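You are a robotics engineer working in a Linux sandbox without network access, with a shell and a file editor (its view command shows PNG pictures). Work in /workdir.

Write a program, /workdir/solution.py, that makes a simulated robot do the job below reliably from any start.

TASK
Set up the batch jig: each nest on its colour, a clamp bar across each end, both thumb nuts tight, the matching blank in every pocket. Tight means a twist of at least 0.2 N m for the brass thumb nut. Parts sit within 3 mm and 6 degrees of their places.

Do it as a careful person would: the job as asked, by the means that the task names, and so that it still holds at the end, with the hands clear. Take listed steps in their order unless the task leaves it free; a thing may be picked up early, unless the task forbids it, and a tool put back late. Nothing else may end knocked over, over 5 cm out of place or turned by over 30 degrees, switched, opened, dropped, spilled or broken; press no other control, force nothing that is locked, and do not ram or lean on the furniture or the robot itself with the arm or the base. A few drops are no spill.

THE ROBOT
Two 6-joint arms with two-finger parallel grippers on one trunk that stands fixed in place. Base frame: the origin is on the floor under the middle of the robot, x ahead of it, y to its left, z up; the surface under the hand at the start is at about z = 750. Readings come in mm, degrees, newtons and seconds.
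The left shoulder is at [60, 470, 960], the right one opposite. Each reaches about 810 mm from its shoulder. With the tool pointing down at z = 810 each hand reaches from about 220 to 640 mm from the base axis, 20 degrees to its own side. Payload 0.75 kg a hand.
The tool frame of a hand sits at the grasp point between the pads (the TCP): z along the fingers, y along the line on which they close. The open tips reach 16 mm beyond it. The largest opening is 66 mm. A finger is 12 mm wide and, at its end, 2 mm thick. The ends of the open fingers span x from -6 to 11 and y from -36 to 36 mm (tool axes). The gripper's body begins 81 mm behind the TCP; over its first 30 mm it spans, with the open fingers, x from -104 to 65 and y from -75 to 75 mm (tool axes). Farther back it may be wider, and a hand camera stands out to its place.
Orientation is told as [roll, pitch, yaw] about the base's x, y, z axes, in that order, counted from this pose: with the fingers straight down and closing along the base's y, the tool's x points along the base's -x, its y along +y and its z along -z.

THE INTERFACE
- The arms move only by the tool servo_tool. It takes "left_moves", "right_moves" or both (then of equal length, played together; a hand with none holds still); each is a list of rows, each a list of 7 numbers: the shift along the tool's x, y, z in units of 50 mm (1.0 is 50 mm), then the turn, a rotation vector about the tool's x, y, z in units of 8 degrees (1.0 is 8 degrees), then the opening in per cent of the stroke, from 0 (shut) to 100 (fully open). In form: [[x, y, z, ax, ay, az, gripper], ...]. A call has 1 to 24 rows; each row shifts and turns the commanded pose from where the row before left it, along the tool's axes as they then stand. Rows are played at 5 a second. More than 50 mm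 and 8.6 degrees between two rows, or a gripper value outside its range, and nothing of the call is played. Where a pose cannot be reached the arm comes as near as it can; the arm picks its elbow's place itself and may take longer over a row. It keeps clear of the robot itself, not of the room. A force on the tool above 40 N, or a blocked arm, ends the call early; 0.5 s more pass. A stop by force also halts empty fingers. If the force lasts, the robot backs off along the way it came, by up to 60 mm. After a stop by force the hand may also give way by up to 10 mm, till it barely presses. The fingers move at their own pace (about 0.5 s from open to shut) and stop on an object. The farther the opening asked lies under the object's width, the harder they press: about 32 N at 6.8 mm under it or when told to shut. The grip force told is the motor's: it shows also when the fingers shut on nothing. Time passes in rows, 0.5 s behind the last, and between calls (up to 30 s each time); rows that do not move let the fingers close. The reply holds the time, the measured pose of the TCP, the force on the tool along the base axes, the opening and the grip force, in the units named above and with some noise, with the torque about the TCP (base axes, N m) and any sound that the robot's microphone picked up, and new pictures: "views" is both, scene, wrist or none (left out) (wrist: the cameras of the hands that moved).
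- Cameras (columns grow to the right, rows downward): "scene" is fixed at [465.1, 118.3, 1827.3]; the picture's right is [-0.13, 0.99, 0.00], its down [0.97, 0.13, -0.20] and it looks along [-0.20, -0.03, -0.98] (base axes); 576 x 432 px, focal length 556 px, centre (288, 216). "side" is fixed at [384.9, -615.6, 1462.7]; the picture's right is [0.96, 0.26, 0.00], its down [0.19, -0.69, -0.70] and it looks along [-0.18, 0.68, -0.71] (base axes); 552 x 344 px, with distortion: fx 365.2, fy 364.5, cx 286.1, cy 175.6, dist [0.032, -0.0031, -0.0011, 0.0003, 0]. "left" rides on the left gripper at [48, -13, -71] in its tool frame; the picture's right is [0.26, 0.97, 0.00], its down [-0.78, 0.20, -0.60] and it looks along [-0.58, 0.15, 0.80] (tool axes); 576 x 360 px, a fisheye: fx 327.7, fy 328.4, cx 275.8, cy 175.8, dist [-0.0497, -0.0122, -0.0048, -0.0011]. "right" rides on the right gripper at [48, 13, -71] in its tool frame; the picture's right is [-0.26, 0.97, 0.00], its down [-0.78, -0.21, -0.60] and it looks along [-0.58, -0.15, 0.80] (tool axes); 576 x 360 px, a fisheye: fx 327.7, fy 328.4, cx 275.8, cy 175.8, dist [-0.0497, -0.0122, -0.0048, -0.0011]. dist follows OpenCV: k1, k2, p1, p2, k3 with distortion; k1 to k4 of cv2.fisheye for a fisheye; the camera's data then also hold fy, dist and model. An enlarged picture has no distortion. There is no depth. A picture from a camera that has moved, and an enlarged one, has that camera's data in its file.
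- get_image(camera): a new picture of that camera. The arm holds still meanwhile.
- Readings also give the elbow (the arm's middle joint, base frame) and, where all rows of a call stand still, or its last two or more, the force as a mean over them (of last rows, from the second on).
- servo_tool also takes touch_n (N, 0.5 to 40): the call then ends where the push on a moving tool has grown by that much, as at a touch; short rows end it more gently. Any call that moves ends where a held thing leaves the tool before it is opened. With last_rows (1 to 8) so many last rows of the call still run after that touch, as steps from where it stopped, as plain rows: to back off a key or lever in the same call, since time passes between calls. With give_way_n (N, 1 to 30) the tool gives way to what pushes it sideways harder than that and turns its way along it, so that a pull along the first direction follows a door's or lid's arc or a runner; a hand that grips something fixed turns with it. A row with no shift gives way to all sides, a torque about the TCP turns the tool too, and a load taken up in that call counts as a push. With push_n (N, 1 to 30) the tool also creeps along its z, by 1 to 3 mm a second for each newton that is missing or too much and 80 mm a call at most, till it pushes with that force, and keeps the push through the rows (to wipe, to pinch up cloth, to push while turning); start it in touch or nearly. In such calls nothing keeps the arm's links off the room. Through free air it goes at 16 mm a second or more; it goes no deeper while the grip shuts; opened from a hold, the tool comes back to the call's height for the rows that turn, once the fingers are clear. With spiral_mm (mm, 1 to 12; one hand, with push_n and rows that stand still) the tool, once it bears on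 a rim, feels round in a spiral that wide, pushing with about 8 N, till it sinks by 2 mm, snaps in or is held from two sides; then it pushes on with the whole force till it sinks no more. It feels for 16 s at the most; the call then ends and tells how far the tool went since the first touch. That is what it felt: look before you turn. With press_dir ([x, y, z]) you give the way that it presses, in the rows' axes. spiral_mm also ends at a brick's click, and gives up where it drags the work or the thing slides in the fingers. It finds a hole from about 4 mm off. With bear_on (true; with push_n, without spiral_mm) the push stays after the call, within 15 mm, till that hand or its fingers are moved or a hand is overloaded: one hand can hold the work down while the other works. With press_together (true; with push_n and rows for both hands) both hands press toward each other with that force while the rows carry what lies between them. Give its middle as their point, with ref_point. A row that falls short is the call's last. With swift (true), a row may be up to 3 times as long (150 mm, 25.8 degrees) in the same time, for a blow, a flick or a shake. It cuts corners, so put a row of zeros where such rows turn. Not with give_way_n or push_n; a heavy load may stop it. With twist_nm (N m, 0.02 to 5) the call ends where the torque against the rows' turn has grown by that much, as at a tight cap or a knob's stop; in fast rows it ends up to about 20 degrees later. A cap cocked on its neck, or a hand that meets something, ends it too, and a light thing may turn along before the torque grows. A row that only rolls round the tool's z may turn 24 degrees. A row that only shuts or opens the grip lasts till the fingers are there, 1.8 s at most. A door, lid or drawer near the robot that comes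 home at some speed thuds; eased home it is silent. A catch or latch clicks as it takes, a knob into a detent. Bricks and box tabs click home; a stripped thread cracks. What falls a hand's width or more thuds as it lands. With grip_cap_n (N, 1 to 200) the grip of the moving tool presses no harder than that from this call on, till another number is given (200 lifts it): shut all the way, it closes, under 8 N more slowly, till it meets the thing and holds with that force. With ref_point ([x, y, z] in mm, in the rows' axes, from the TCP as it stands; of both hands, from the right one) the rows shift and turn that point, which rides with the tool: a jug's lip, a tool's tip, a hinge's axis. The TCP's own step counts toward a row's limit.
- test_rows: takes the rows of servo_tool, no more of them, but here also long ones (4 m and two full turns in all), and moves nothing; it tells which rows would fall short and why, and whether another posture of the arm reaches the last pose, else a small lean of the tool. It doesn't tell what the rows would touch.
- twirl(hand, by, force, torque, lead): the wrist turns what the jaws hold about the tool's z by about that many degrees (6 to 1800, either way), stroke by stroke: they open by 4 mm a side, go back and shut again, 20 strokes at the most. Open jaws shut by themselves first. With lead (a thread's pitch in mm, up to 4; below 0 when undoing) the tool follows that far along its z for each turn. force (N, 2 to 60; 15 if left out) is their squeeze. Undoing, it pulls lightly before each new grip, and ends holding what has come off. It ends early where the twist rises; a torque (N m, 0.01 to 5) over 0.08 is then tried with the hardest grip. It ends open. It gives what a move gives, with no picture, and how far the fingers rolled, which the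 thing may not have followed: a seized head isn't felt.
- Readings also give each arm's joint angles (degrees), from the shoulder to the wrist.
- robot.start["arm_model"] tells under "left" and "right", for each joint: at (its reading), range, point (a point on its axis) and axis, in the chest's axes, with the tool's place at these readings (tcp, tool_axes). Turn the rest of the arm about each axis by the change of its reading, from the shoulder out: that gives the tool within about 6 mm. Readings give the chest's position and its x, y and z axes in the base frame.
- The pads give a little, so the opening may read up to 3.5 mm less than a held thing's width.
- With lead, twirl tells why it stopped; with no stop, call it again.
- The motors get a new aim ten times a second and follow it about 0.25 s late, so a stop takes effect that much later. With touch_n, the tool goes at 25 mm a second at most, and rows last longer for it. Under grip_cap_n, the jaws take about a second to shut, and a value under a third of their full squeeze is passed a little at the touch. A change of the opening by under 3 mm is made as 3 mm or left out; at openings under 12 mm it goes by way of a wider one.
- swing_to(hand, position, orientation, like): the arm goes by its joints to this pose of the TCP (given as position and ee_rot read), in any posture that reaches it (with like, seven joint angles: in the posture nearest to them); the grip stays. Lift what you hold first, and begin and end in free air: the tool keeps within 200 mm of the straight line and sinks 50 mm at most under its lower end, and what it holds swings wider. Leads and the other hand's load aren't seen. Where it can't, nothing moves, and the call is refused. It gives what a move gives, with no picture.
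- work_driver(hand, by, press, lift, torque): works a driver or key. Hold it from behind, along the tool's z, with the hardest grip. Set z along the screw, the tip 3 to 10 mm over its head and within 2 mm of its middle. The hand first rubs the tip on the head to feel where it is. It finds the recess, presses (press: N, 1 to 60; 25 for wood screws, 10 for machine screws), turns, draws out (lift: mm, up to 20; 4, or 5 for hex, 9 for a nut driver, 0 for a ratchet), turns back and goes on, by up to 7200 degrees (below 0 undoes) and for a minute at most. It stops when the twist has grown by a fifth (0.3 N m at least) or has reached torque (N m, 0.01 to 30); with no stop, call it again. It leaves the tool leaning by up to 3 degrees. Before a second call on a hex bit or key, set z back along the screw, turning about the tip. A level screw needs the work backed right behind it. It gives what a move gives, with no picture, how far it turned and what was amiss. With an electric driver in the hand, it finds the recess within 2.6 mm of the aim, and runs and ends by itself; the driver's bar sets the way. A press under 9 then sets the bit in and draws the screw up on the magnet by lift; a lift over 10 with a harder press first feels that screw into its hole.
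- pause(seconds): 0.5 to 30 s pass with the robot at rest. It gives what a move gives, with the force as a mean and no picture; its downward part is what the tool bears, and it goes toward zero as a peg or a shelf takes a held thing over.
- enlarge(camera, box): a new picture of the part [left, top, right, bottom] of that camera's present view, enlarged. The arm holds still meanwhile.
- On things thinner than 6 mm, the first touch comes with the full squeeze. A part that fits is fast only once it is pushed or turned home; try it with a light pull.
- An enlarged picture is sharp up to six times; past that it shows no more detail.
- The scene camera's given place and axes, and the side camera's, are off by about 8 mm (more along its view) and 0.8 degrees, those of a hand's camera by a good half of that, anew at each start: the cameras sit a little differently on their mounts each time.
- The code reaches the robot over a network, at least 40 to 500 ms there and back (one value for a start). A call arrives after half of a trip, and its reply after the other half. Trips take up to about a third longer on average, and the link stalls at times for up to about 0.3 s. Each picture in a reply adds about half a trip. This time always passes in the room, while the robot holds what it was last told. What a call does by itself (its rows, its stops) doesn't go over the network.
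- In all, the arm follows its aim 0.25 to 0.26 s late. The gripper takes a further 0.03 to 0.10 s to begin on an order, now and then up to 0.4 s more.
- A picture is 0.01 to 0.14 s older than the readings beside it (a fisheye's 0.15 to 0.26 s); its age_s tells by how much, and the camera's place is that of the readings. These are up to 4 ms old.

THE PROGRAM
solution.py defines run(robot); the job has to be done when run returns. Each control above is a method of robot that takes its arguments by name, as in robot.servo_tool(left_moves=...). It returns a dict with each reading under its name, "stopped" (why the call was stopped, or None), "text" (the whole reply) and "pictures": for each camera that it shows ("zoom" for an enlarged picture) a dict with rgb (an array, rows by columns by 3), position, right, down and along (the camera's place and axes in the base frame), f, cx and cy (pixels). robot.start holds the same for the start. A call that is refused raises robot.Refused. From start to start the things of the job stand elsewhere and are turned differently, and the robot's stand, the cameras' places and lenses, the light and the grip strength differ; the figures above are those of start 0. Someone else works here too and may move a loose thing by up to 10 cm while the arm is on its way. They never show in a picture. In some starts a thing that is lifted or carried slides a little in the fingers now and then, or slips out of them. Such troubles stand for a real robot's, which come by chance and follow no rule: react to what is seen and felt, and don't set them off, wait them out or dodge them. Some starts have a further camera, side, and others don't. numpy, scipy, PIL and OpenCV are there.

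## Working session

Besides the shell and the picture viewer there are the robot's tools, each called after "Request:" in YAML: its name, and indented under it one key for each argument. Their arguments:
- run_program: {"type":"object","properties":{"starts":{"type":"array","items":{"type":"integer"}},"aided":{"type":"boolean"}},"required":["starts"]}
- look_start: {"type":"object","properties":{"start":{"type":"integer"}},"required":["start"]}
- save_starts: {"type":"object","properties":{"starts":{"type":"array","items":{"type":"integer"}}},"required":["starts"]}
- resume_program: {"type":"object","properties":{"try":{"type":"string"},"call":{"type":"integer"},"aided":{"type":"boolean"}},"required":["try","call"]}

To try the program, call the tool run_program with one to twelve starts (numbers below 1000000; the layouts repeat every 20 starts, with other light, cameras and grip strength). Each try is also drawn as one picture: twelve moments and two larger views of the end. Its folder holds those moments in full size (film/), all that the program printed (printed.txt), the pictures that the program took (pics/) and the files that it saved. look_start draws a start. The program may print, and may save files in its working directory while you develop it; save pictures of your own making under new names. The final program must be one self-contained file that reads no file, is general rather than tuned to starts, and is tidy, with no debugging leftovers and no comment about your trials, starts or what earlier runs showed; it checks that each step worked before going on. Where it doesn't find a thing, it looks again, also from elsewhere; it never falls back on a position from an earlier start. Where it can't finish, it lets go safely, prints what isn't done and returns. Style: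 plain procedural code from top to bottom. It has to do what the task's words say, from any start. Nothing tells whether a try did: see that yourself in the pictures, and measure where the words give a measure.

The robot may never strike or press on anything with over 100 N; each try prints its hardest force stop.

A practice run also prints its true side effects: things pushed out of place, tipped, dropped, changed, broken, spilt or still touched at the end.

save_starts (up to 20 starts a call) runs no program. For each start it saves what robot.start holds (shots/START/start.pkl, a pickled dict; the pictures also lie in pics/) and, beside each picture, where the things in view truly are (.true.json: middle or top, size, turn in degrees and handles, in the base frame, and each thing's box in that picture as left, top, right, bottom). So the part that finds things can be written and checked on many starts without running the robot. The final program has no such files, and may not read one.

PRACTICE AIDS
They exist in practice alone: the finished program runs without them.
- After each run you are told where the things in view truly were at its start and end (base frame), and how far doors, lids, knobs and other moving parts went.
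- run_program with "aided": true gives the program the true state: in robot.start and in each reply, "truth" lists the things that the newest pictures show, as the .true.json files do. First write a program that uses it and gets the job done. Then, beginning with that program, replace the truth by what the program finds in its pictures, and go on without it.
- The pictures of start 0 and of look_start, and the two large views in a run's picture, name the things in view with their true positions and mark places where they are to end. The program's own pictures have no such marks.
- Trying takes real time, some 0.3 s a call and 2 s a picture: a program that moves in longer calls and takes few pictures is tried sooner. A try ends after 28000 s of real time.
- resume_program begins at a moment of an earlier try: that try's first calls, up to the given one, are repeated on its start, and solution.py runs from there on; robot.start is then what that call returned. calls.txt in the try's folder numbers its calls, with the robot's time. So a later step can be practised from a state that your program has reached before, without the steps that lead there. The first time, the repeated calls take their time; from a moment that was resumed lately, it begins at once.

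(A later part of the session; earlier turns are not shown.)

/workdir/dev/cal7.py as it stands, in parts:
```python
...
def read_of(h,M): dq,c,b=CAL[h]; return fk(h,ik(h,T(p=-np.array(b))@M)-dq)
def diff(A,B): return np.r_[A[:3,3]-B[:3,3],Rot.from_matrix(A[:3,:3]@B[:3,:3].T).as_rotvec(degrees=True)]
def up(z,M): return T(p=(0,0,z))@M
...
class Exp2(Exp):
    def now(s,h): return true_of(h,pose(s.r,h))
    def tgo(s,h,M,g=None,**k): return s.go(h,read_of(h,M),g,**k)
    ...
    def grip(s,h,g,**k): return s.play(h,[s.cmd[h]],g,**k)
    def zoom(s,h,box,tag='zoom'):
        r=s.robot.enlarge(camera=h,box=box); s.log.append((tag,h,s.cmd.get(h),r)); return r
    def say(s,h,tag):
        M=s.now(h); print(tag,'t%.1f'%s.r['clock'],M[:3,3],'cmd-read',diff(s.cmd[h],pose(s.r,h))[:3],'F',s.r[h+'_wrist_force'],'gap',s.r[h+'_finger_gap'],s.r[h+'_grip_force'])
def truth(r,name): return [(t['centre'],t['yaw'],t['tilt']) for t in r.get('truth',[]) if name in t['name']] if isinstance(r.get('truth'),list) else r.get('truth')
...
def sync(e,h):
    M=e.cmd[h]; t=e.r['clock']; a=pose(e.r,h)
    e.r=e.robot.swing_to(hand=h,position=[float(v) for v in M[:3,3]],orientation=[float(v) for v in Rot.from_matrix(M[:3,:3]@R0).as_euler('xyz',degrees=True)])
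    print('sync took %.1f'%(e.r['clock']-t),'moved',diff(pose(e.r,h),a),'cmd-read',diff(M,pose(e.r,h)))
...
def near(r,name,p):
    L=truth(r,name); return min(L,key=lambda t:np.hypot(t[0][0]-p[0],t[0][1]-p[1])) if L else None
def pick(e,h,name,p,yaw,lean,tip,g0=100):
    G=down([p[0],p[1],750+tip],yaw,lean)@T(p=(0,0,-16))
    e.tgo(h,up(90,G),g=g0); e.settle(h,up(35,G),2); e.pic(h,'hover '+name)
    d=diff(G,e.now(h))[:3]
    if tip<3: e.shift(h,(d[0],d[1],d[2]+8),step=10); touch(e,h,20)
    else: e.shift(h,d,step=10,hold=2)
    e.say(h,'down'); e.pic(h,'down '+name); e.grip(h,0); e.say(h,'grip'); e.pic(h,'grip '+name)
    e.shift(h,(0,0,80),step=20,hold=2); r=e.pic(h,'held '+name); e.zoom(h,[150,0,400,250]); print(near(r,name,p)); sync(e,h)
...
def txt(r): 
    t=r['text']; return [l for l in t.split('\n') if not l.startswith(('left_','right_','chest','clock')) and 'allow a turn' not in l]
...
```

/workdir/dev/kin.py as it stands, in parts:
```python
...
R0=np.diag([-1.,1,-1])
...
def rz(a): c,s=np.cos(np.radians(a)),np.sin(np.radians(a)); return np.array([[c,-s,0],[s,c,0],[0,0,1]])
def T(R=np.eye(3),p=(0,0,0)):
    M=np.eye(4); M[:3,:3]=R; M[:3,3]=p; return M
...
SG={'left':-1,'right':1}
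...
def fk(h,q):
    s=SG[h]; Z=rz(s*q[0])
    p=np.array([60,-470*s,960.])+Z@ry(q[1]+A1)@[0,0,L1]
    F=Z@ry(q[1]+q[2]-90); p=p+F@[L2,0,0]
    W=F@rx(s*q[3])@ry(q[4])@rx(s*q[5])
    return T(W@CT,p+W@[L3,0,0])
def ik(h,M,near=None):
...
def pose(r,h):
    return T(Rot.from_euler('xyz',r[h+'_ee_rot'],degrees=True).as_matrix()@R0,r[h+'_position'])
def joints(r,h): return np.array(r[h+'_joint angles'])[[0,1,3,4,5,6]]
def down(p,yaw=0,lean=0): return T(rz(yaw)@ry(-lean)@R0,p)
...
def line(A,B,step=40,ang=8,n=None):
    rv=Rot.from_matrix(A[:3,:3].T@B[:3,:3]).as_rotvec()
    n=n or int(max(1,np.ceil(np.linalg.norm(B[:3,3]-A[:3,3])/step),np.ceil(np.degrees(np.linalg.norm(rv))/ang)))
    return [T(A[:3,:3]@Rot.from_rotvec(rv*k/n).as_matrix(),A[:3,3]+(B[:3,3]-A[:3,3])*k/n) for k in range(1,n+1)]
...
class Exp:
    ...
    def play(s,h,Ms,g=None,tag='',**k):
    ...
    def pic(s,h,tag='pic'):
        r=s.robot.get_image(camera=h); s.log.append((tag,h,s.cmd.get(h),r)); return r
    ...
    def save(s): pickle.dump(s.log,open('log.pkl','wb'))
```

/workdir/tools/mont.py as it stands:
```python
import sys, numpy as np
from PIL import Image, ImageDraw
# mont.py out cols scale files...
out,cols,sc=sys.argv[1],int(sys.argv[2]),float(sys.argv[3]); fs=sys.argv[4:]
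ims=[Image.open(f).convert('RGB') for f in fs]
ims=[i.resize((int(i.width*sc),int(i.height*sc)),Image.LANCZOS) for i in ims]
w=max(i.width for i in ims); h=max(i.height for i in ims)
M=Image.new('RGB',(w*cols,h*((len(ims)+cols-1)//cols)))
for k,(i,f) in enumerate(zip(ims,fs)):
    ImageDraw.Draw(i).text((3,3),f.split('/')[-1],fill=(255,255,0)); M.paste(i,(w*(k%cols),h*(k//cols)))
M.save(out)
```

```bash
cd /workdir && cat >> dev/cal7.py <<'EOF'
def swing(e,h,q,tag='swing'):
    M=fk(h,q); e.cmd[h]=M
    e.r=e.robot.swing_to(hand=h,position=[float(v) for v in M[:3,3]],orientation=[float(v) for v in Rot.from_matrix(M[:3,:3]@R0).as_euler('xyz',degrees=True)],like=[float(v) for v in np.insert(q,2,0)])
    e.log.append((tag,h,M,e.r))
EOF
cat > dev/e10.py <<'EOF'
def run(robot):
    e=Exp2(robot); h='right'
    try:
        M0=down([395,-7,860],90); u=np.array([335,463,0])/571.5
        swing(e,h,ik(h,M0))
        S=list(range(0,20))+list(range(20,-20,-1))+list(range(-20,1))
        for k in S: e.play(h,[T(p=u*k*.6)@M0],tag='rows')
        for k in S: swing(e,h,ik(h,T(p=u*k*.6)@M0),'swings')
    finally: e.save()
EOF
cat dev/kin.py dev/cal7.py dev/e10.py > solution.py
cat > tools/plot.py <<'EOF'
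import numpy as np
from PIL import Image, ImageDraw
COL=[(220,0,0),(0,150,0),(0,0,230),(200,130,0),(160,0,160),(0,160,160),(0,0,0)]
def plots(L,out,cols=3,w=480,h=300):
    im=Image.new('RGB',(w*cols,h*((len(L)+cols-1)//cols)),'white'); d=ImageDraw.Draw(im)
    for k,(title,curves) in enumerate(L):
        ox,oy=w*(k%cols),h*(k//cols); X=np.hstack([c[0] for c in curves]); Y=np.hstack([c[1] for c in curves])
        x0,x1,y0,y1=X.min(),X.max()+1e-9,Y.min(),Y.max()+1e-9
        f=lambda x,y:(ox+45+(x-x0)/(x1-x0)*(w-55),oy+h-20-(y-y0)/(y1-y0)*(h-40))
        for t in np.linspace(0,1,5):
            x,y=x0+t*(x1-x0),y0+t*(y1-y0); d.line([f(x,y0),f(x,y1)],fill=(220,)*3); d.line([f(x0,y),f(x1,y)],fill=(220,)*3)
            d.text((f(x,y0)[0]-12,oy+h-16),'%.1f'%x,fill=0); d.text((ox+2,f(x0,y)[1]-5),'%.2f'%y,fill=0)
        for c,col in zip(curves,COL*5):
            P=[f(x,y) for x,y in zip(c[0],c[1])]
            if len(c)<3: d.line(P,fill=col)
            for p in P: d.ellipse([p[0]-1.5,p[1]-1.5,p[0]+1.5,p[1]+1.5],fill=col)
        d.text((ox+60,oy+3),title,fill=0)
    im.save(out)
EOF
```

```text
(no output)
```

Request:
resume_program:
  try: "runs/009_start7"
  call: 110
  aided: true

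```text
start 7: the program ran to its end; ended at 319 s after 163 calls; force stops 0; side effects: none; picture: runs/013_start7/film.png
truly, at the start (base frame, mm): jig plate middle [440.0, 40.0, 771.0], turned -90.0 degrees; red nest middle [419.0, 315.0, 755.0], turned 4.0 degrees; brass seal middle [391.0, -125.0, 762.0], turned 21.0 degrees; brass seal middle [513.0, -435.0, 762.0], turned -25.0 degrees; brass seal middle [452.0, -219.0, 762.0], turned -88.0 degrees; blue nest middle [387.0, 390.0, 755.0], turned 5.0 degrees; aluminium cube middle [421.0, -405.0, 762.0], turned -172.0 degrees; aluminium cube middle [309.0, -355.0, 762.0], turned 6.0 degrees; aluminium cube middle [377.0, -213.0, 762.0], turned 43.0 degrees; green nest middle [423.0, 217.0, 755.0], turned 1.0 degrees; copper hexagon middle [314.0, -164.0, 762.0], turned -22.0 degrees; copper hexagon middle [327.0, -63.0, 762.0], turned -151.0 degrees; copper hexagon middle [367.0, -408.0, 762.0], turned 76.0 degrees; clamp bar middle [461.0, -286.0, 755.0], turned -9.0 degrees; clamp bar middle [460.0, -349.0, 755.0], turned 18.0 degrees; brass thumb nut middle [314.0, -258.0, 760.0], turned -172.0 degrees
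truly, at the end (base frame, mm): jig plate middle [440.0, 40.0, 771.0], turned -90.0 degrees; red nest middle [395.0, 40.0, 769.0], turned -90.0 degrees; brass seal middle [391.0, -125.0, 762.0], turned 21.0 degrees; brass seal middle [513.0, -435.0, 762.0], turned -25.0 degrees; brass seal middle [452.0, -219.0, 762.0], turned -88.0 degrees; blue nest middle [439.0, 40.0, 769.0], turned -90.0 degrees; aluminium cube middle [421.0, -405.0, 762.0], turned -172.0 degrees; aluminium cube middle [309.0, -355.0, 762.0], turned 6.0 degrees; aluminium cube middle [377.0, -213.0, 762.0], turned 43.0 degrees; green nest middle [485.0, 40.0, 769.0], turned -90.0 degrees; copper hexagon middle [314.0, -164.0, 762.0], turned -22.0 degrees; copper hexagon middle [327.0, -63.0, 762.0], turned -151.0 degrees; copper hexagon middle [367.0, -408.0, 762.0], turned 76.0 degrees; clamp bar middle [440.0, -44.0, 779.0], turned 0.0 degrees; clamp bar middle [460.0, -349.0, 755.0], turned 18.0 degrees; brass thumb nut middle [314.0, -258.0, 760.0], turned -172.0 degrees
```

```bash
cd /workdir && cat > tools/an9.py <<'EOF'
import sys; sys.path[:0]=['/workdir/dev','/workdir/tools']
from kin import *
from plot import plots
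L=pickle.load(open('runs/013_start7/log.pkl','rb')); h='right'
u=np.array([335,463,0])/571.5; M0=down([395,-7,860],90); O=[]
D={t:[(c,r) for tag,_,c,r in L if tag==t] for t in ('rows','swings')}
def cur(f): return [(np.array([(c[:3,3]-M0[:3,3])@u for c,r in D[t]]),np.array([f(c,r) for c,r in D[t]])) for t in D]
for j in (1,2,4): O.append(('lead q%d'%j,cur(lambda c,r:(ik(h,c)-joints(r,h))[j])))
O.append(('radial',cur(lambda c,r:(pose(r,h)[:3,3]-M0[:3,3])@u)))
O.append(('z',cur(lambda c,r:(pose(r,h)[:3,3]-M0[:3,3])[2])))
O.append(('Fr',cur(lambda c,r:np.array(r['right_wrist_force'])@u)))
for j in (1,2,4): O.append(('q%d'%j,cur(lambda c,r:joints(r,h)[j])))
plots(O,'view/a.png'); print([D[t][-1][1]['clock']-D[t][0][1]['clock'] for t in D])
EOF
python3 tools/an9.py
```

```text
[81.80000000000001, 82.6]
```

View /workdir/view/a.png

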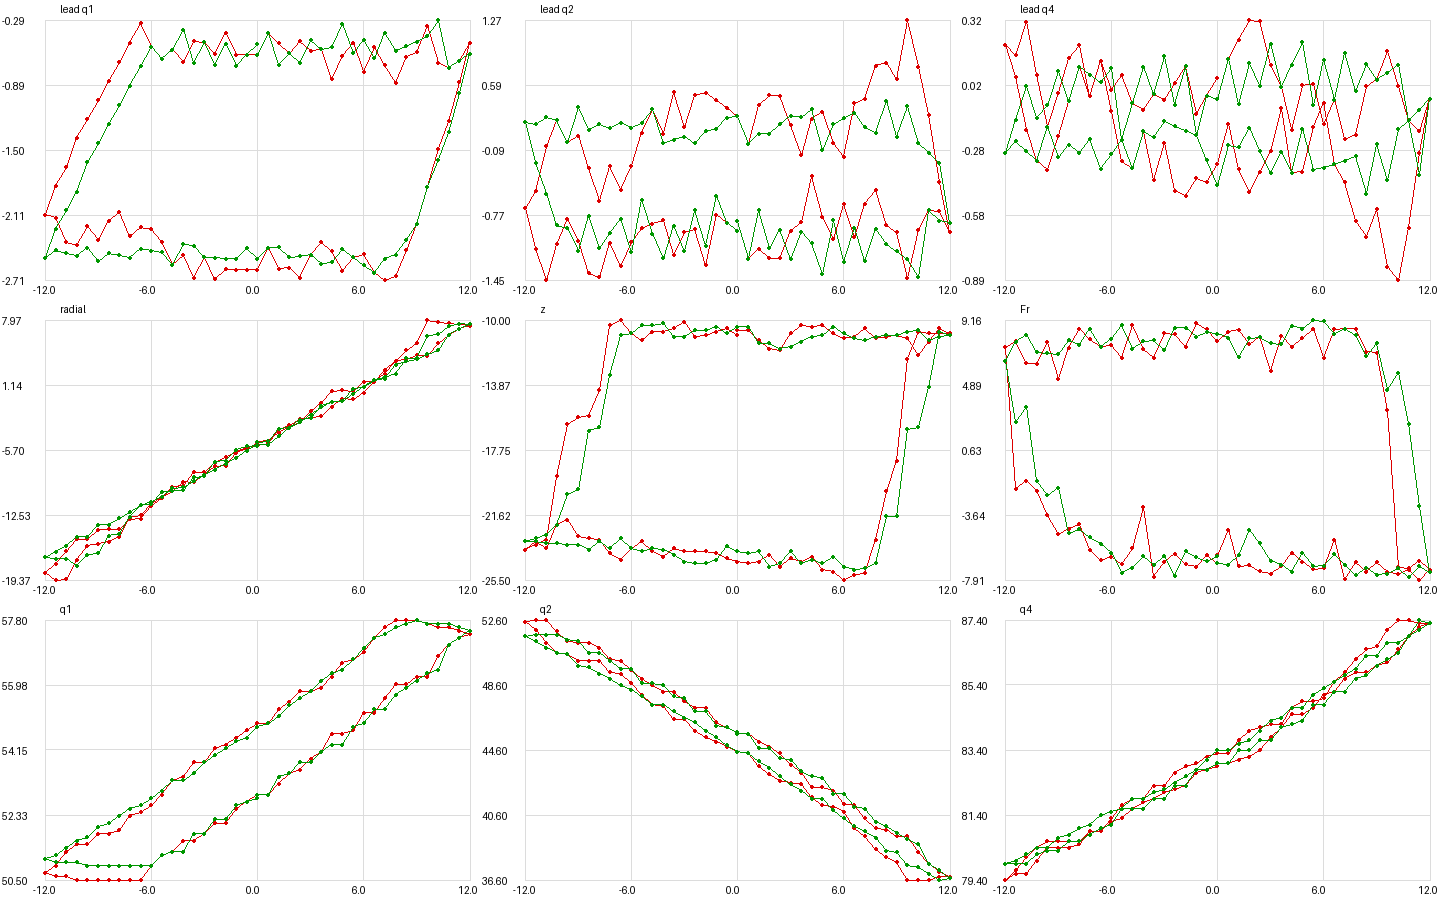

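```bash
cd /workdir && cat > dev/e11.py <<'EOF'
def run(robot):
    e=Exp2(robot); h='right'; rng=np.random.default_rng(1); np.set_printoptions(precision=2)
    D=np.array([1.2,-3.5,-2,1.2,5,1.2])
    try:
        for M0 in (down([395,-7,850],90),down([440,-7,850],90,15),down([380,-150,840],-20)):
            swing(e,h,ik(h,up(40,M0))); print(ik(h,M0))
            for name in ('rows','rowsbig','slow','swing'):
                E=[];F=[]
                for k in range(7):
                    M=T(p=rng.uniform(-2,2,3))@M0; M[:3,:3]=Rot.from_rotvec(rng.uniform(-.5,.5,3),degrees=True).as_matrix()@M[:3,:3]; q=ik(h,M)
                    if name=='swing': swing(e,h,q+D); swing(e,h,q)
                    else: e.play(h,[fk(h,q+D*f) for f in {'rows':(.5,1,1,.6,.3,.1,0),'rowsbig':(.5,1,1,.4,0),'slow':(.5,1,1,.7,.5,.35,.25,.17,.11,.05,0,0)}[name]])
                    E.append(diff(pose(e.r,h),M)); N=up(-5,M)
                    if name=='swing': swing(e,h,ik(h,N))
                    else: e.play(h,[up(-2.5,M),N])
                    F.append(diff(pose(e.r,h),N)-E[-1])
                print(name,'mean',np.mean(E,0),'std',np.std(E,0,ddof=1),'down',np.mean(F,0)[:3],np.std(F,0,ddof=1)[:3])
    finally: e.save()
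EOF
cat dev/kin.py dev/cal7.py dev/e11.py > solution.py
```

```text
(no output)
```

Request:
resume_program:
  try: "runs/009_start7"
  call: 110
  aided: true

```text
start 7: the program ran to its end; ended at 455 s after 192 calls; force stops 0; side effects: none; picture: runs/014_start7/film.png
truly, at the start (base frame, mm): jig plate middle [440.0, 40.0, 771.0], turned -90.0 degrees; red nest middle [419.0, 315.0, 755.0], turned 4.0 degrees; brass seal middle [391.0, -125.0, 762.0], turned 21.0 degrees; brass seal middle [513.0, -435.0, 762.0], turned -25.0 degrees; brass seal middle [452.0, -219.0, 762.0], turned -88.0 degrees; blue nest middle [387.0, 390.0, 755.0], turned 5.0 degrees; aluminium cube middle [421.0, -405.0, 762.0], turned -172.0 degrees; aluminium cube middle [309.0, -355.0, 762.0], turned 6.0 degrees; aluminium cube middle [377.0, -213.0, 762.0], turned 43.0 degrees; green nest middle [423.0, 217.0, 755.0], turned 1.0 degrees; copper hexagon middle [314.0, -164.0, 762.0], turned -22.0 degrees; copper hexagon middle [327.0, -63.0, 762.0], turned -151.0 degrees; copper hexagon middle [367.0, -408.0, 762.0], turned 76.0 degrees; clamp bar middle [461.0, -286.0, 755.0], turned -9.0 degrees; clamp bar middle [460.0, -349.0, 755.0], turned 18.0 degrees; brass thumb nut middle [314.0, -258.0, 760.0], turned -172.0 degrees
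truly, at the end (base frame, mm): jig plate middle [440.0, 40.0, 771.0], turned -90.0 degrees; red nest middle [395.0, 40.0, 769.0], turned -90.0 degrees; brass seal middle [391.0, -125.0, 762.0], turned 21.0 degrees; brass seal middle [513.0, -435.0, 762.0], turned -25.0 degrees; brass seal middle [452.0, -219.0, 762.0], turned -88.0 degrees; blue nest middle [439.0, 40.0, 769.0], turned -90.0 degrees; aluminium cube middle [421.0, -405.0, 762.0], turned -172.0 degrees; aluminium cube middle [309.0, -355.0, 762.0], turned 6.0 degrees; aluminium cube middle [377.0, -213.0, 762.0], turned 43.0 degrees; green nest middle [485.0, 40.0, 769.0], turned -90.0 degrees; copper hexagon middle [314.0, -164.0, 762.0], turned -22.0 degrees; copper hexagon middle [327.0, -63.0, 762.0], turned -151.0 degrees; copper hexagon middle [367.0, -408.0, 762.0], turned 76.0 degrees; clamp bar middle [440.0, -44.0, 779.0], turned 0.0 degrees; clamp bar middle [460.0, -349.0, 755.0], turned 18.0 degrees; brass thumb nut middle [314.0, -258.0, 760.0], turned -172.0 degrees
[ 54.11  52.74  45.82  -0.    81.44 -35.89]
rows mean [-4.25 -0.   -6.98 -0.55  0.65  0.1 ] std [0.46 0.54 1.6  0.17 0.12 0.05] down [ 0.36 -0.1   0.47] [0.64 0.67 1.39]
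rowsbig mean [-4.35  0.18 -6.25 -0.57  0.56 -0.05] std [1.   1.19 1.11 0.09 0.1  0.13] down [ 0.06 -0.23 -0.61] [0.5  0.53 1.36]
slow mean [-4.73 -0.88 -7.9  -0.79  0.64  0.14] std [0.49 0.82 1.77 0.36 0.23 0.11] down [0.54 0.46 1.3 ] [0.53 0.86 1.68]
swing mean [-3.93  0.31 -5.78 -0.61  0.63 -0.02] std [0.32 0.18 0.47 0.19 0.07 0.15] down [ 0.33 -0.19 -0.37] [0.23 0.38 0.99]
[ 47.27  49.7   52.98  11.03  66.58 -46.18]
rows mean [-4.42  0.48 -6.28 -0.52  0.62  0.11] std [0.57 0.71 0.66 0.1  0.14 0.09] down [ 0.31 -0.37 -0.37] [0.57 0.51 0.96]
rowsbig mean [-4.25 -0.84 -7.12 -0.73  0.69  0.12] std [1.62 1.17 1.84 0.2  0.19 0.12] down [ 0.09 -0.57 -1.06] [0.63 0.55 1.62]
slow mean [-4.2  -0.53 -7.14 -0.59  0.64  0.27] std [0.79 0.52 1.17 0.14 0.14 0.07] down [ 0.41 -0.36 -0.46] [0.52 0.3  1.4 ]
swing mean [-4.12  0.08 -6.49 -0.63  0.66  0.13] std [0.26 0.55 0.44 0.14 0.06 0.09] down [ 0.67 -0.27 -0.06] [0.47 0.53 0.33]
[45.   28.6  92.58  0.   58.82 65.  ]
rows mean [-3.33  1.28 -3.09 -0.26  0.62  0.04] std [0.41 0.83 0.55 0.06 0.18 0.18] down [ 0.03 -0.31 -0.17] [0.52 0.63 0.81]
rowsbig mean [-3.91  0.31 -3.33 -0.33  0.41  0.01] std [0.86 0.54 0.77 0.08 0.17 0.13] down [ 0.27 -0.19 -0.26] [0.46 0.51 0.85]
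slow mean [-3.75  0.6  -3.21 -0.29  0.56  0.05] std [0.54 0.31 1.13 0.12 0.12 0.13] down [ 0.13 -0.27 -0.3 ] [0.49 0.28 0.67]
swing mean [-3.34  0.98 -3.01 -0.31  0.53 -0.02] std [0.22 0.28 0.28 0.12 0.08 0.13] down [ 0.16  0.04 -0.11] [0.25 0.37 0.34]
```

```bash
cd /workdir && tail -1 runs/012_start7/calls.txt; cat >> dev/cal7.py <<'EOF'
DET=np.array([1.2,-3.5,-2,1.2,5,1.2])
def approach(e,h,M,lead=None,n=3):
    want=ik(h,read_of(h,M)); lead=np.array([-.3,-.4,0,-.2,0,-.2]) if lead is None else lead
    for i in range(n):
        swing(e,h,want+lead+DET); swing(e,h,want+lead)
        d=diff(M,e.now(h)); lead=lead+(want-ik(h,pose(e.r,h)))*(1 if i==0 else .6)
        if np.hypot(*d[:2])<.5 and abs(d[2])<1: break
    print('approach',i,d)
    return lead
def down_by(e,h,d): swing(e,h,ik(h,up(-d,e.cmd[h])))
EOF
cat > dev/e12.py <<'EOF'
def run(robot):
    e=Exp2(robot); h='right'
    try:
        sync(e,h); e.grip(h,100)
        approach(e,h,down([394,-7,825],90),n=1); e.zoom(h,[170,0,420,250]); e.grip(h,0)
        approach(e,h,down([394,-7,816],90))
        for k in range(7):
            down_by(e,h,5); e.say(h,'press'); print(near(e.pic(h),'seal',(394,-7)))
        down_by(e,h,-100); e.grip(h,100); print(near(e.pic(h),'seal',(394,-7)))
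        pick(e,h,'nut',(314,-258),0,0,10,75)
        M=down([440,-44,823],0); e.tgo(h,up(50,M)); lead=approach(e,h,M)
        for k in range(2):
            t=near(e.pic(h,'over nut'),'nut',(440,-44)); print(t); M=T(p=np.array([440,-44,806])-t[0])@M; lead=approach(e,h,M,lead)
        for k in range(3): down_by(e,h,3); e.say(h,'down'); print(near(e.pic(h,'on stud'),'nut',(440,-44)))
    finally: e.save()
EOF
cat dev/kin.py dev/cal7.py dev/e12.py > solution.py
```

```text
207 270.9 s swing_to
```

Request:
resume_program:
  try: "runs/012_start7"
  call: 207
  aided: true

```text
start 7: the program ran to its end; ended at 331 s after 58 calls; force stops 0; side effects: jig nut0 is still touched; picture: runs/015_start7/film.png
truly, at the start (base frame, mm): jig plate middle [440.0, 40.0, 771.0], turned -90.0 degrees; red nest middle [419.0, 315.0, 755.0], turned 4.0 degrees; brass seal middle [391.0, -125.0, 762.0], turned 21.0 degrees; brass seal middle [513.0, -435.0, 762.0], turned -25.0 degrees; brass seal middle [452.0, -219.0, 762.0], turned -88.0 degrees; blue nest middle [387.0, 390.0, 755.0], turned 5.0 degrees; aluminium cube middle [421.0, -405.0, 762.0], turned -172.0 degrees; aluminium cube middle [309.0, -355.0, 762.0], turned 6.0 degrees; aluminium cube middle [377.0, -213.0, 762.0], turned 43.0 degrees; green nest middle [423.0, 217.0, 755.0], turned 1.0 degrees; copper hexagon middle [314.0, -164.0, 762.0], turned -22.0 degrees; copper hexagon middle [327.0, -63.0, 762.0], turned -151.0 degrees; copper hexagon middle [367.0, -408.0, 762.0], turned 76.0 degrees; clamp bar middle [461.0, -286.0, 755.0], turned -9.0 degrees; clamp bar middle [460.0, -349.0, 755.0], turned 18.0 degrees; brass thumb nut middle [314.0, -258.0, 760.0], turned -172.0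 degrees
truly, at the end (base frame, mm): jig plate middle [440.0, 40.0, 771.0], turned -90.0 degrees; red nest middle [395.0, 40.0, 769.0], turned -90.0 degrees; brass seal middle [396.0, -6.0, 778.0], turned 44.0 degrees; brass seal middle [513.0, -435.0, 762.0], turned -25.0 degrees; brass seal middle [452.0, -219.0, 762.0], turned -88.0 degrees; blue nest middle [440.0, 39.0, 769.0], turned -90.0 degrees; aluminium cube middle [421.0, -405.0, 762.0], turned -172.0 degrees; aluminium cube middle [309.0, -355.0, 762.0], turned 6.0 degrees; aluminium cube middle [439.0, -8.0, 776.0], turned 90.0 degrees; green nest middle [485.0, 39.0, 769.0], turned -90.0 degrees; copper hexagon middle [314.0, -164.0, 762.0], turned -22.0 degrees; copper hexagon middle [486.0, -8.0, 776.0], turned -150.0 degrees; copper hexagon middle [367.0, -408.0, 762.0], turned 76.0 degrees; clamp bar middle [440.0, -44.0, 779.0], turned 0.0 degrees; clamp bar middle [460.0, -349.0, 755.0], turned 18.0 degrees; brass thumb nut middle [440.0, -44.0, 802.0], turned -163.0 degrees
sync took 1.1 moved [-1.8 -1.8 -7.1 -0.5  0.5 -0.1] cmd-read [ 1.8  1.8  7.1  0.5 -0.5  0.1]
approach 0 [ 0.1  1.8  1.6  0.5 -0.2  0.1]
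approach 1 [ 0.  -0.1 -0.2  0.2  0.3  0.1]
press t283.2 [393.9  -7.4 811.3] cmd-read [3.8 0.8 5.4] F [0.1, 1.0, 1.0] gap 0.0 22.5
([394.0, -7.0, 781.0], 42.0, 0)
press t284.6 [393.7  -7.6 809.1] cmd-read [3.9 1.  2.6] F [-2.6, -2.0, 5.2] gap 0.0 22.0
([394.0, -7.0, 780.0], 42.0, 0)
press t286.1 [396.1  -6.8 808.3] cmd-read [ 1.5  0.2 -1.6] F [-0.9, -1.8, 8.7] gap 0.0 22.3
([395.0, -7.0, 779.0], 42.0, 5)
press t287.5 [397.1  -6.4 807.6] cmd-read [ 0.5 -0.2 -5.9] F [-1.7, -3.5, 12.3] gap 0.0 21.9
([395.0, -7.0, 779.0], 42.0, 7)
press t289.0 [398.   -6.  806.8] cmd-read [ -0.4  -0.6 -10.2] F [-2.4, -4.0, 17.0] gap 0.0 22.0
([396.0, -6.0, 779.0], 43.0, 8)
press t290.4 [398.1  -5.9 806.6] cmd-read [ -0.5  -0.7 -15. ] F [-3.5, -5.5, 22.4] gap 0.0 22.4
([396.0, -6.0, 778.0], 43.0, 8)
press t291.9 [398.3  -5.8 806.3] cmd-read [ -0.7  -0.8 -19.7] F [-6.1, -8.6, 25.5] gap 0.0 22.0
([396.0, -6.0, 778.0], 43.0, 8)
([396.0, -6.0, 778.0], 44.0, 8)
down t304.8 [ 313.  -259.3  774.8] cmd-read [5.9 3.6 3.5] F [-2.4, -0.8, 1.3] gap 49.8 0.0
grip t307.0 [ 312.8 -259.8  774.9] cmd-read [6.1 4.  3.5] F [-2.1, -1.9, 0.2] gap 24.6 29.2
([312.0, -263.0, 833.0], -170.0, 2)
sync took 2.0 moved [ 2.2  1.6  1.6  0.2 -0.2  0.1] cmd-read [ 6.1  5.   9.2  1.2 -1.3  0.1]
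approach 2 [-0.5 -0.3 -0.2  0.1 -0.2 -0. ]
([442.0, -43.0, 809.0], -170.0, 1)
approach 0 [-0.2  0.2 -0.3 -0.   0.   0. ]
([440.0, -44.0, 806.0], -170.0, 1)
approach 0 [-0.1  0.4  0.5 -0.   0.1 -0.1]
down t326.9 [437.7 -45.6 816.1] cmd-read [4.3 0.7 7.4] F [-1.7, -0.7, 1.4] gap 24.3 29.2
([440.0, -44.0, 802.0], -163.0, 0)
down t328.3 [437.7 -45.5 816. ] cmd-read [4.3 0.6 4.5] F [-2.9, -2.3, 6.2] gap 24.3 29.0
([440.0, -44.0, 802.0], -163.0, 0)
down t330.1 [437.8 -45.4 816. ] cmd-read [4.2 0.5 1.5] F [-4.1, -3.3, 9.1] gap 24.3 29.0
([440.0, -44.0, 802.0], -163.0, 0)
```

```bash
cd /workdir/runs/015_start7/pics; ls *.png | tr '\n' ' '; python3 - <<'EOF'
from PIL import Image
import glob
z=sorted(glob.glob('*_zoom.png'))[0]; R=sorted(glob.glob('*_right.png'))
a=Image.open(z).crop((100,150,500,550)).resize((800,800),Image.LANCZOS); b=Image.open(R[7]).crop((180,0,420,240)).resize((800,800),Image.LANCZOS)
M=Image.new('RGB',(1600,800)); M.paste(a,(0,0)); M.paste(b,(800,0)); M.save('/workdir/view/a.png')
EOF
```

```text
248_zoom.png 255_right.png 258_right.png 260_right.png 262_right.png 264_right.png 266_right.png 268_right.png 271_right.png 276_right.png 278_right.png 280_right.png 282_right.png 283_zoom.png 293_right.png 296_right.png 300_right.png 302_right.png 304_right.png 
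```

View /workdir/view/a.png

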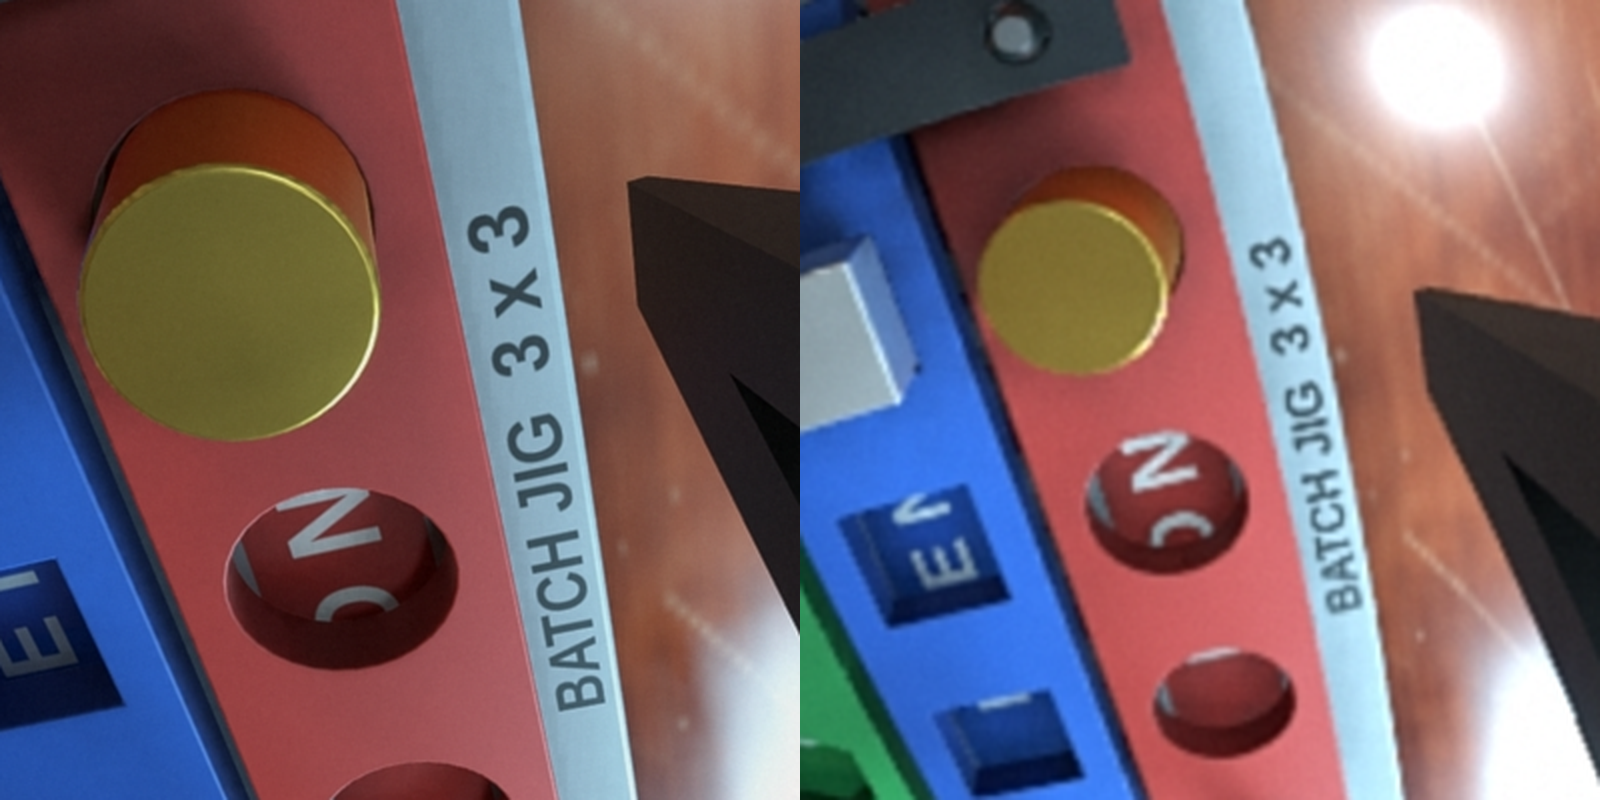

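```bash
cd /workdir && tail -1 runs/015_start7/calls.txt; cat > dev/e13.py <<'EOF'
def roll(e,h,a,g,step=24,**k):
    n=int(np.ceil(abs(a)/step)); M=e.cmd[h]; q=joints(e.r,h)[5]
    e.play(h,[M@T(rz(a*(i+1)/n)) for i in range(n)],g,**k)
    if e.r['stopped']: e.cmd[h]=M@T(rz((joints(e.r,h)[5]-q)*SG[h]))
def run(robot):
    e=Exp2(robot); h='right'; np.set_printoptions(precision=2)
    try:
        e.g[h]=0; A=pose(e.r,h); swing(e,h,ik(h,A)+[-.2,-.5,-.2,0,0,0]); e.say(h,'synced'); turned=0; z0=A[2,3]
        for k in range(12):
            q=joints(e.r,h)[5]; roll(e,h,160-q,0,twist_nm=.15,grip_cap_n=15); st=e.r['stopped']; turned+=joints(e.r,h)[5]-q
            e.say(h,'turned'); r=e.pic(h,'turn'); print('   ',turned,e.r[h+'_moment'],joints(e.r,h),near(r,'nut',(440,-44)),truth(r,'plate'))
            if st: break
            e.grip(h,60); 
            dz=pose(e.r,h)[2,3]-(z0-turned/360*1.25)
            if abs(dz)>1: down_by(e,h,dz)
            roll(e,h,-320,60,twist_nm=.2); e.say(h,'back'); e.pic(h,'back')
            if e.r['stopped']: return
            e.grip(h,0)
        for k in range(10):
            roll(e,h,1.5,0,grip_cap_n=200); r=e.pic(h,'turn'); print('   ',e.r[h+'_moment'],joints(e.r,h)[5],'%.2f'%ik(h,e.cmd[h])[5],near(r,'nut',(440,-44)),truth(r,'plate'),txt(e.r))
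    finally: e.save()
EOF
cat dev/kin.py dev/cal7.py dev/e13.py > solution.py
```

```text
265 330.3 s get_image
```

Request:
resume_program:
  try: "runs/015_start7"
  call: 265
  aided: true

```text
start 7: the program ran to its end; ended at 438 s after 69 calls; force stops 0; side effects: none; picture: runs/016_start7/film.png
truly, at the start (base frame, mm): jig plate middle [440.0, 40.0, 771.0], turned -90.0 degrees; red nest middle [419.0, 315.0, 755.0], turned 4.0 degrees; brass seal middle [391.0, -125.0, 762.0], turned 21.0 degrees; brass seal middle [513.0, -435.0, 762.0], turned -25.0 degrees; brass seal middle [452.0, -219.0, 762.0], turned -88.0 degrees; blue nest middle [387.0, 390.0, 755.0], turned 5.0 degrees; aluminium cube middle [421.0, -405.0, 762.0], turned -172.0 degrees; aluminium cube middle [309.0, -355.0, 762.0], turned 6.0 degrees; aluminium cube middle [377.0, -213.0, 762.0], turned 43.0 degrees; green nest middle [423.0, 217.0, 755.0], turned 1.0 degrees; copper hexagon middle [314.0, -164.0, 762.0], turned -22.0 degrees; copper hexagon middle [327.0, -63.0, 762.0], turned -151.0 degrees; copper hexagon middle [367.0, -408.0, 762.0], turned 76.0 degrees; clamp bar middle [461.0, -286.0, 755.0], turned -9.0 degrees; clamp bar middle [460.0, -349.0, 755.0], turned 18.0 degrees; brass thumb nut middle [314.0, -258.0, 760.0], turned -172.0 degrees
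truly, at the end (base frame, mm): jig plate middle [440.0, 40.0, 771.0], turned -90.0 degrees; red nest middle [395.0, 40.0, 769.0], turned -90.0 degrees; brass seal middle [396.0, -7.0, 778.0], turned 44.0 degrees; brass seal middle [513.0, -435.0, 762.0], turned -25.0 degrees; brass seal middle [452.0, -219.0, 762.0], turned -88.0 degrees; blue nest middle [439.0, 39.0, 769.0], turned -90.0 degrees; aluminium cube middle [421.0, -405.0, 762.0], turned -172.0 degrees; aluminium cube middle [309.0, -355.0, 762.0], turned 6.0 degrees; aluminium cube middle [439.0, -8.0, 776.0], turned 90.0 degrees; green nest middle [485.0, 39.0, 769.0], turned -90.0 degrees; copper hexagon middle [314.0, -164.0, 762.0], turned -22.0 degrees; copper hexagon middle [485.0, -8.0, 776.0], turned -150.0 degrees; copper hexagon middle [367.0, -408.0, 762.0], turned 76.0 degrees; clamp bar middle [440.0, -44.0, 779.0], turned 0.0 degrees; clamp bar middle [460.0, -349.0, 755.0], turned 18.0 degrees; brass thumb nut middle [440.0, -44.0, 794.0], turned -168.0 degrees
436.09 -50.54 806.74] cmd-read [ 4.75  5.42 20.06] F [1.0, 1.5, -0.6] gap 39.9 0.1
turned t384.8 [438.69 -45.8  810.96] cmd-read [ 2.15  0.72 15.66] F [3.9, 4.7, -4.4] gap 24.6 13.1
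    1388.0 [0.17, -0.06, 0.02] [ 48.4  53.2  52.2   1.6  72.6 159.5] ([440.0, -44.0, 797.0], -127.0, 0) [([440.0, 40.0, 771.0], -90.0, 0)]
back t390.1 [435.01 -50.64 807.67] cmd-read [ 5.85  5.52 19.16] F [-1.6, -0.8, -0.4] gap 39.6 0.0
turned t396.9 [438.39 -47.1  811.39] cmd-read [ 2.45  2.02 15.26] F [4.4, 7.1, 0.6] gap 24.9 13.8
    1706.9 [0.01, 0.12, 0.07] [ 48.4  53.1  52.3   1.7  72.7 159.2] ([440.0, -44.0, 796.0], -97.0, 0) [([440.0, 40.0, 771.0], -90.0, 0)]
back t402.2 [437.14 -49.72 812.23] cmd-read [ 3.75  4.62 14.56] F [-1.3, -1.1, -0.7] gap 39.6 0.1
turned t408.8 [438.29 -47.1  811.6 ] cmd-read [ 2.55  2.02 15.06] F [2.4, 3.4, 0.2] gap 24.9 14.0
    2026.3000000000002 [0.16, 0.03, 0.05] [ 48.3  53.2  52.1   1.7  73.1 159.4] ([440.0, -44.0, 795.0], -67.0, 0) [([440.0, 40.0, 771.0], -90.0, 0)]
back t415.1 [437.39 -49.62 809.  ] cmd-read [ 3.45  4.52 15.23] F [-1.1, -2.5, 0.3] gap 39.9 0.1
STOP  stopped in row 12 (right hand): the held thing left the tool
turned t422.8 [423.08 -34.68 808.53] cmd-read [ 17.95 -10.48  15.53] F [0.8, 2.0, -0.8] gap 0.0 22.7
    2281.7000000000003 [0.0, 0.05, -0.01] [50.1 53.2 52.7  2.3 72.3 95.4] ([440.0, -44.0, 794.0], -168.0, 0) [([440.0, 40.0, 771.0], -90.0, 0)]
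    [-0.05, -0.04, 0.06] 96.5 96.81 ([440.0, -44.0, 794.0], -168.0, 0) [([440.0, 40.0, 771.0], -90.0, 0)] []
    [0.04, -0.05, 0.08] 97.6 98.31 ([440.0, -44.0, 794.0], -168.0, 0) [([440.0, 40.0, 771.0], -90.0, 0)] []
    [-0.05, -0.06, 0.04] 99.1 99.81 ([440.0, -44.0, 794.0], -168.0, 0) [([440.0, 40.0, 771.0], -90.0, 0)] []
    [0.07, -0.01, 0.03] 101.2 101.31 ([440.0, -44.0, 794.0], -168.0, 0) [([440.0, 40.0, 771.0], -90.0, 0)] []
    [0.04, -0.06, 0.05] 102.3 102.81 ([440.0, -44.0, 794.0], -168.0, 0) [([440.0, 40.0, 771.0], -90.0, 0)] []
    [0.03, -0.06, 0.09] 103.7 104.31 ([440.0, -44.0, 794.0], -168.0, 0) [([440.0, 40.0, 771.0], -90.0, 0)] []
    [0.02, 0.03, 0.03] 105.4 105.81 ([440.0, -44.0, 794.0], -168.0, 0) [([440.0, 40.0, 771.0], -90.0, 0)] []
    [0.05, 0.01, 0.01] 106.9 107.31 ([440.0, -44.0, 794.0], -168.0, 0) [([440.0, 40.0, 771.0], -90.0, 0)] []
    [0.01, -0.01, 0.05] 108.1 108.81 ([440.0, -44.0, 794.0], -168.0, 0) [([440.0, 40.0, 771.0], -90.0, 0)] []
    [0.04, 0.0, 0.03] 109.8 110.31 ([440.0, -44.0, 794.0], -168.0, 0) [([440.0, 40.0, 771.0], -90.0, 0)] []
```

```bash
cd /workdir && head -17 runs/016_start7/printed.txt | cut -c1-160; cd runs/016_start7/pics; python3 /workdir/tools/mont.py /workdir/view/a.png 3 .8 $(ls *_right.png | sed -n '1,2p;13,16p')
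```

```text
synced t331.5 [438.04 -45.38 815.85] cmd-read [2.85 0.32 5.94] F [1.1, 1.3, 8.3] gap 24.3 28.6
turned t334.1 [439.74 -43.98 815.61] cmd-read [ 1.15 -1.08  6.14] F [-1.3, -0.2, 0.5] gap 24.6 15.3
    111.10000000000001 [0.12, -0.12, 0.05] [ 48.5  52.9  51.9   1.6  72.7 159.4] ([440.0, -44.0, 802.0], 85.0, 0) [([440.0, 40.0, 771.0], -90.0, 0)]
back t340.4 [437.84 -46.9  813.53] cmd-read [ 3.05  1.82 10.86] F [1.4, 1.4, -0.2] gap 39.6 0.0
turned t347.2 [439.09 -46.38 811.65] cmd-read [ 1.75  1.32 12.66] F [6.7, 5.3, 3.6] gap 24.9 14.3
    430.30000000000007 [-0.04, 0.1, 0.1] [ 48.4  52.9  52.6   1.6  72.3 159.4] ([440.0, -44.0, 800.0], 114.0, 0) [([440.0, 40.0, 771.0], -90.0, 0)]
back t353.5 [438.24 -47.69 815.23] cmd-read [ 2.65  2.62 12.46] F [2.5, 3.4, 1.1] gap 39.9 0.1
turned t359.6 [439.03 -46.19 814.78] cmd-read [ 1.85  1.12 12.86] F [3.9, 4.4, 1.4] gap 25.5 13.8
    749.4000000000001 [-0.03, 0.1, 0.08] [ 48.4  53.   51.9   1.5  73.1 159.1] ([440.0, -44.0, 799.0], 157.0, 0) [([440.0, 40.0, 771.0], -90.0, 0)]
back t365.9 [436.43 -49.32 811.82] cmd-read [ 4.45  4.22 14.96] F [-2.1, -2.0, -0.2] gap 39.3 0.1
turned t372.5 [438.41 -47.41 812.53] cmd-read [ 2.45  2.32 14.16] F [0.1, 0.2, 0.3] gap 24.9 12.9
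    1068.1000000000001 [0.1, -0.03, 0.06] [ 48.3  53.3  51.8   1.7  73.5 158.8] ([440.0, -44.0, 798.0], -156.0, 0) [([440.0, 40.0, 771.0], -90.0, 0)]
back t377.9 [436.09 -50.54 806.74] cmd-read [ 4.75  5.42 20.06] F [1.0, 1.5, -0.6] gap 39.9 0.1
turned t384.8 [438.69 -45.8  810.96] cmd-read [ 2.15  0.72 15.66] F [3.9, 4.7, -4.4] gap 24.6 13.1
    1388.0 [0.17, -0.06, 0.02] [ 48.4  53.2  52.2   1.6  72.6 159.5] ([440.0, -44.0, 797.0], -127.0, 0) [([440.0, 40.0, 771.0], -90.0, 0)]
back t390.1 [435.01 -50.64 807.67] cmd-read [ 5.85  5.52 19.16] F [-1.6, -0.8, -0.4] gap 39.6 0.0
turned t396.9 [438.39 -47.1  811.39] cmd-read [ 2.45  2.02 15.26] F [4.4, 7.1, 0.6] gap 24.9 13.8
```

View /workdir/view/a.png

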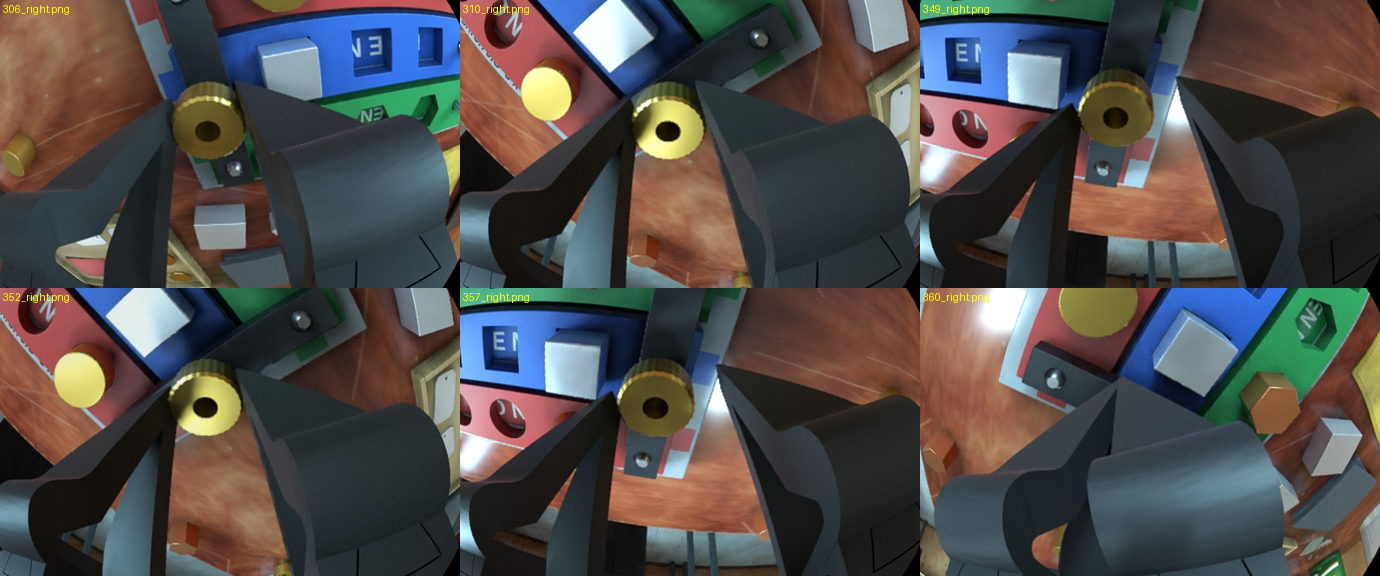

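```bash
cd /workdir && grep -n " 41[0-9]\.\| 42[0-3]\." runs/016_start7/calls.txt; cat > dev/e14.py <<'EOF'
def run(robot):
    e=Exp2(robot); h='right'; np.set_printoptions(precision=2)
    try:
        e.g[h]=60; M=down([439,-45,809],0); q5=joints(e.r,h)[5]; M=M@T(rz(q5-ik(h,read_of(h,M))[5]))
        lead=approach(e,h,up(0,M)); q=ik(h,e.cmd[h])+[0,-.5,0,0,0,0]; swing(e,h,q); e.say(h,'ready')
        e.grip(h,0,grip_cap_n=200); e.say(h,'grip')
        for a in [40,20]+[4]*22:
            q[5]+=a; swing(e,h,q); r=e.pic(h,'turn'); print('   ',e.r[h+'_moment'],joints(e.r,h)[5],'%.2f'%(q[5]-joints(e.r,h)[5]),e.now(h)[:3,3],e.r[h+'_finger_gap'],near(r,'nut',(440,-44))[1],truth(r,'plate')[0][:2],txt(e.r))
            if e.r[h+'_finger_gap']<20: break
    finally: e.save()
EOF
cat dev/kin.py dev/cal7.py dev/e14.py > solution.py
```

```text
308:308 410.4 s servo_tool
309:309 411.4 s swing_to
310:310 415.1 s servo_tool
311:311 415.4 s get_image
312:312 417.2 s servo_tool
313:313 422.8 s servo_tool
314:314 423.1 s get_image
```

```bash
cd /workdir && sed -i 's/e.g\[h\]=60; M=down/e.grip(h,80); M=down/' dev/e14.py && cat dev/kin.py dev/cal7.py dev/e14.py > solution.py
```

```text
(no output)
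```

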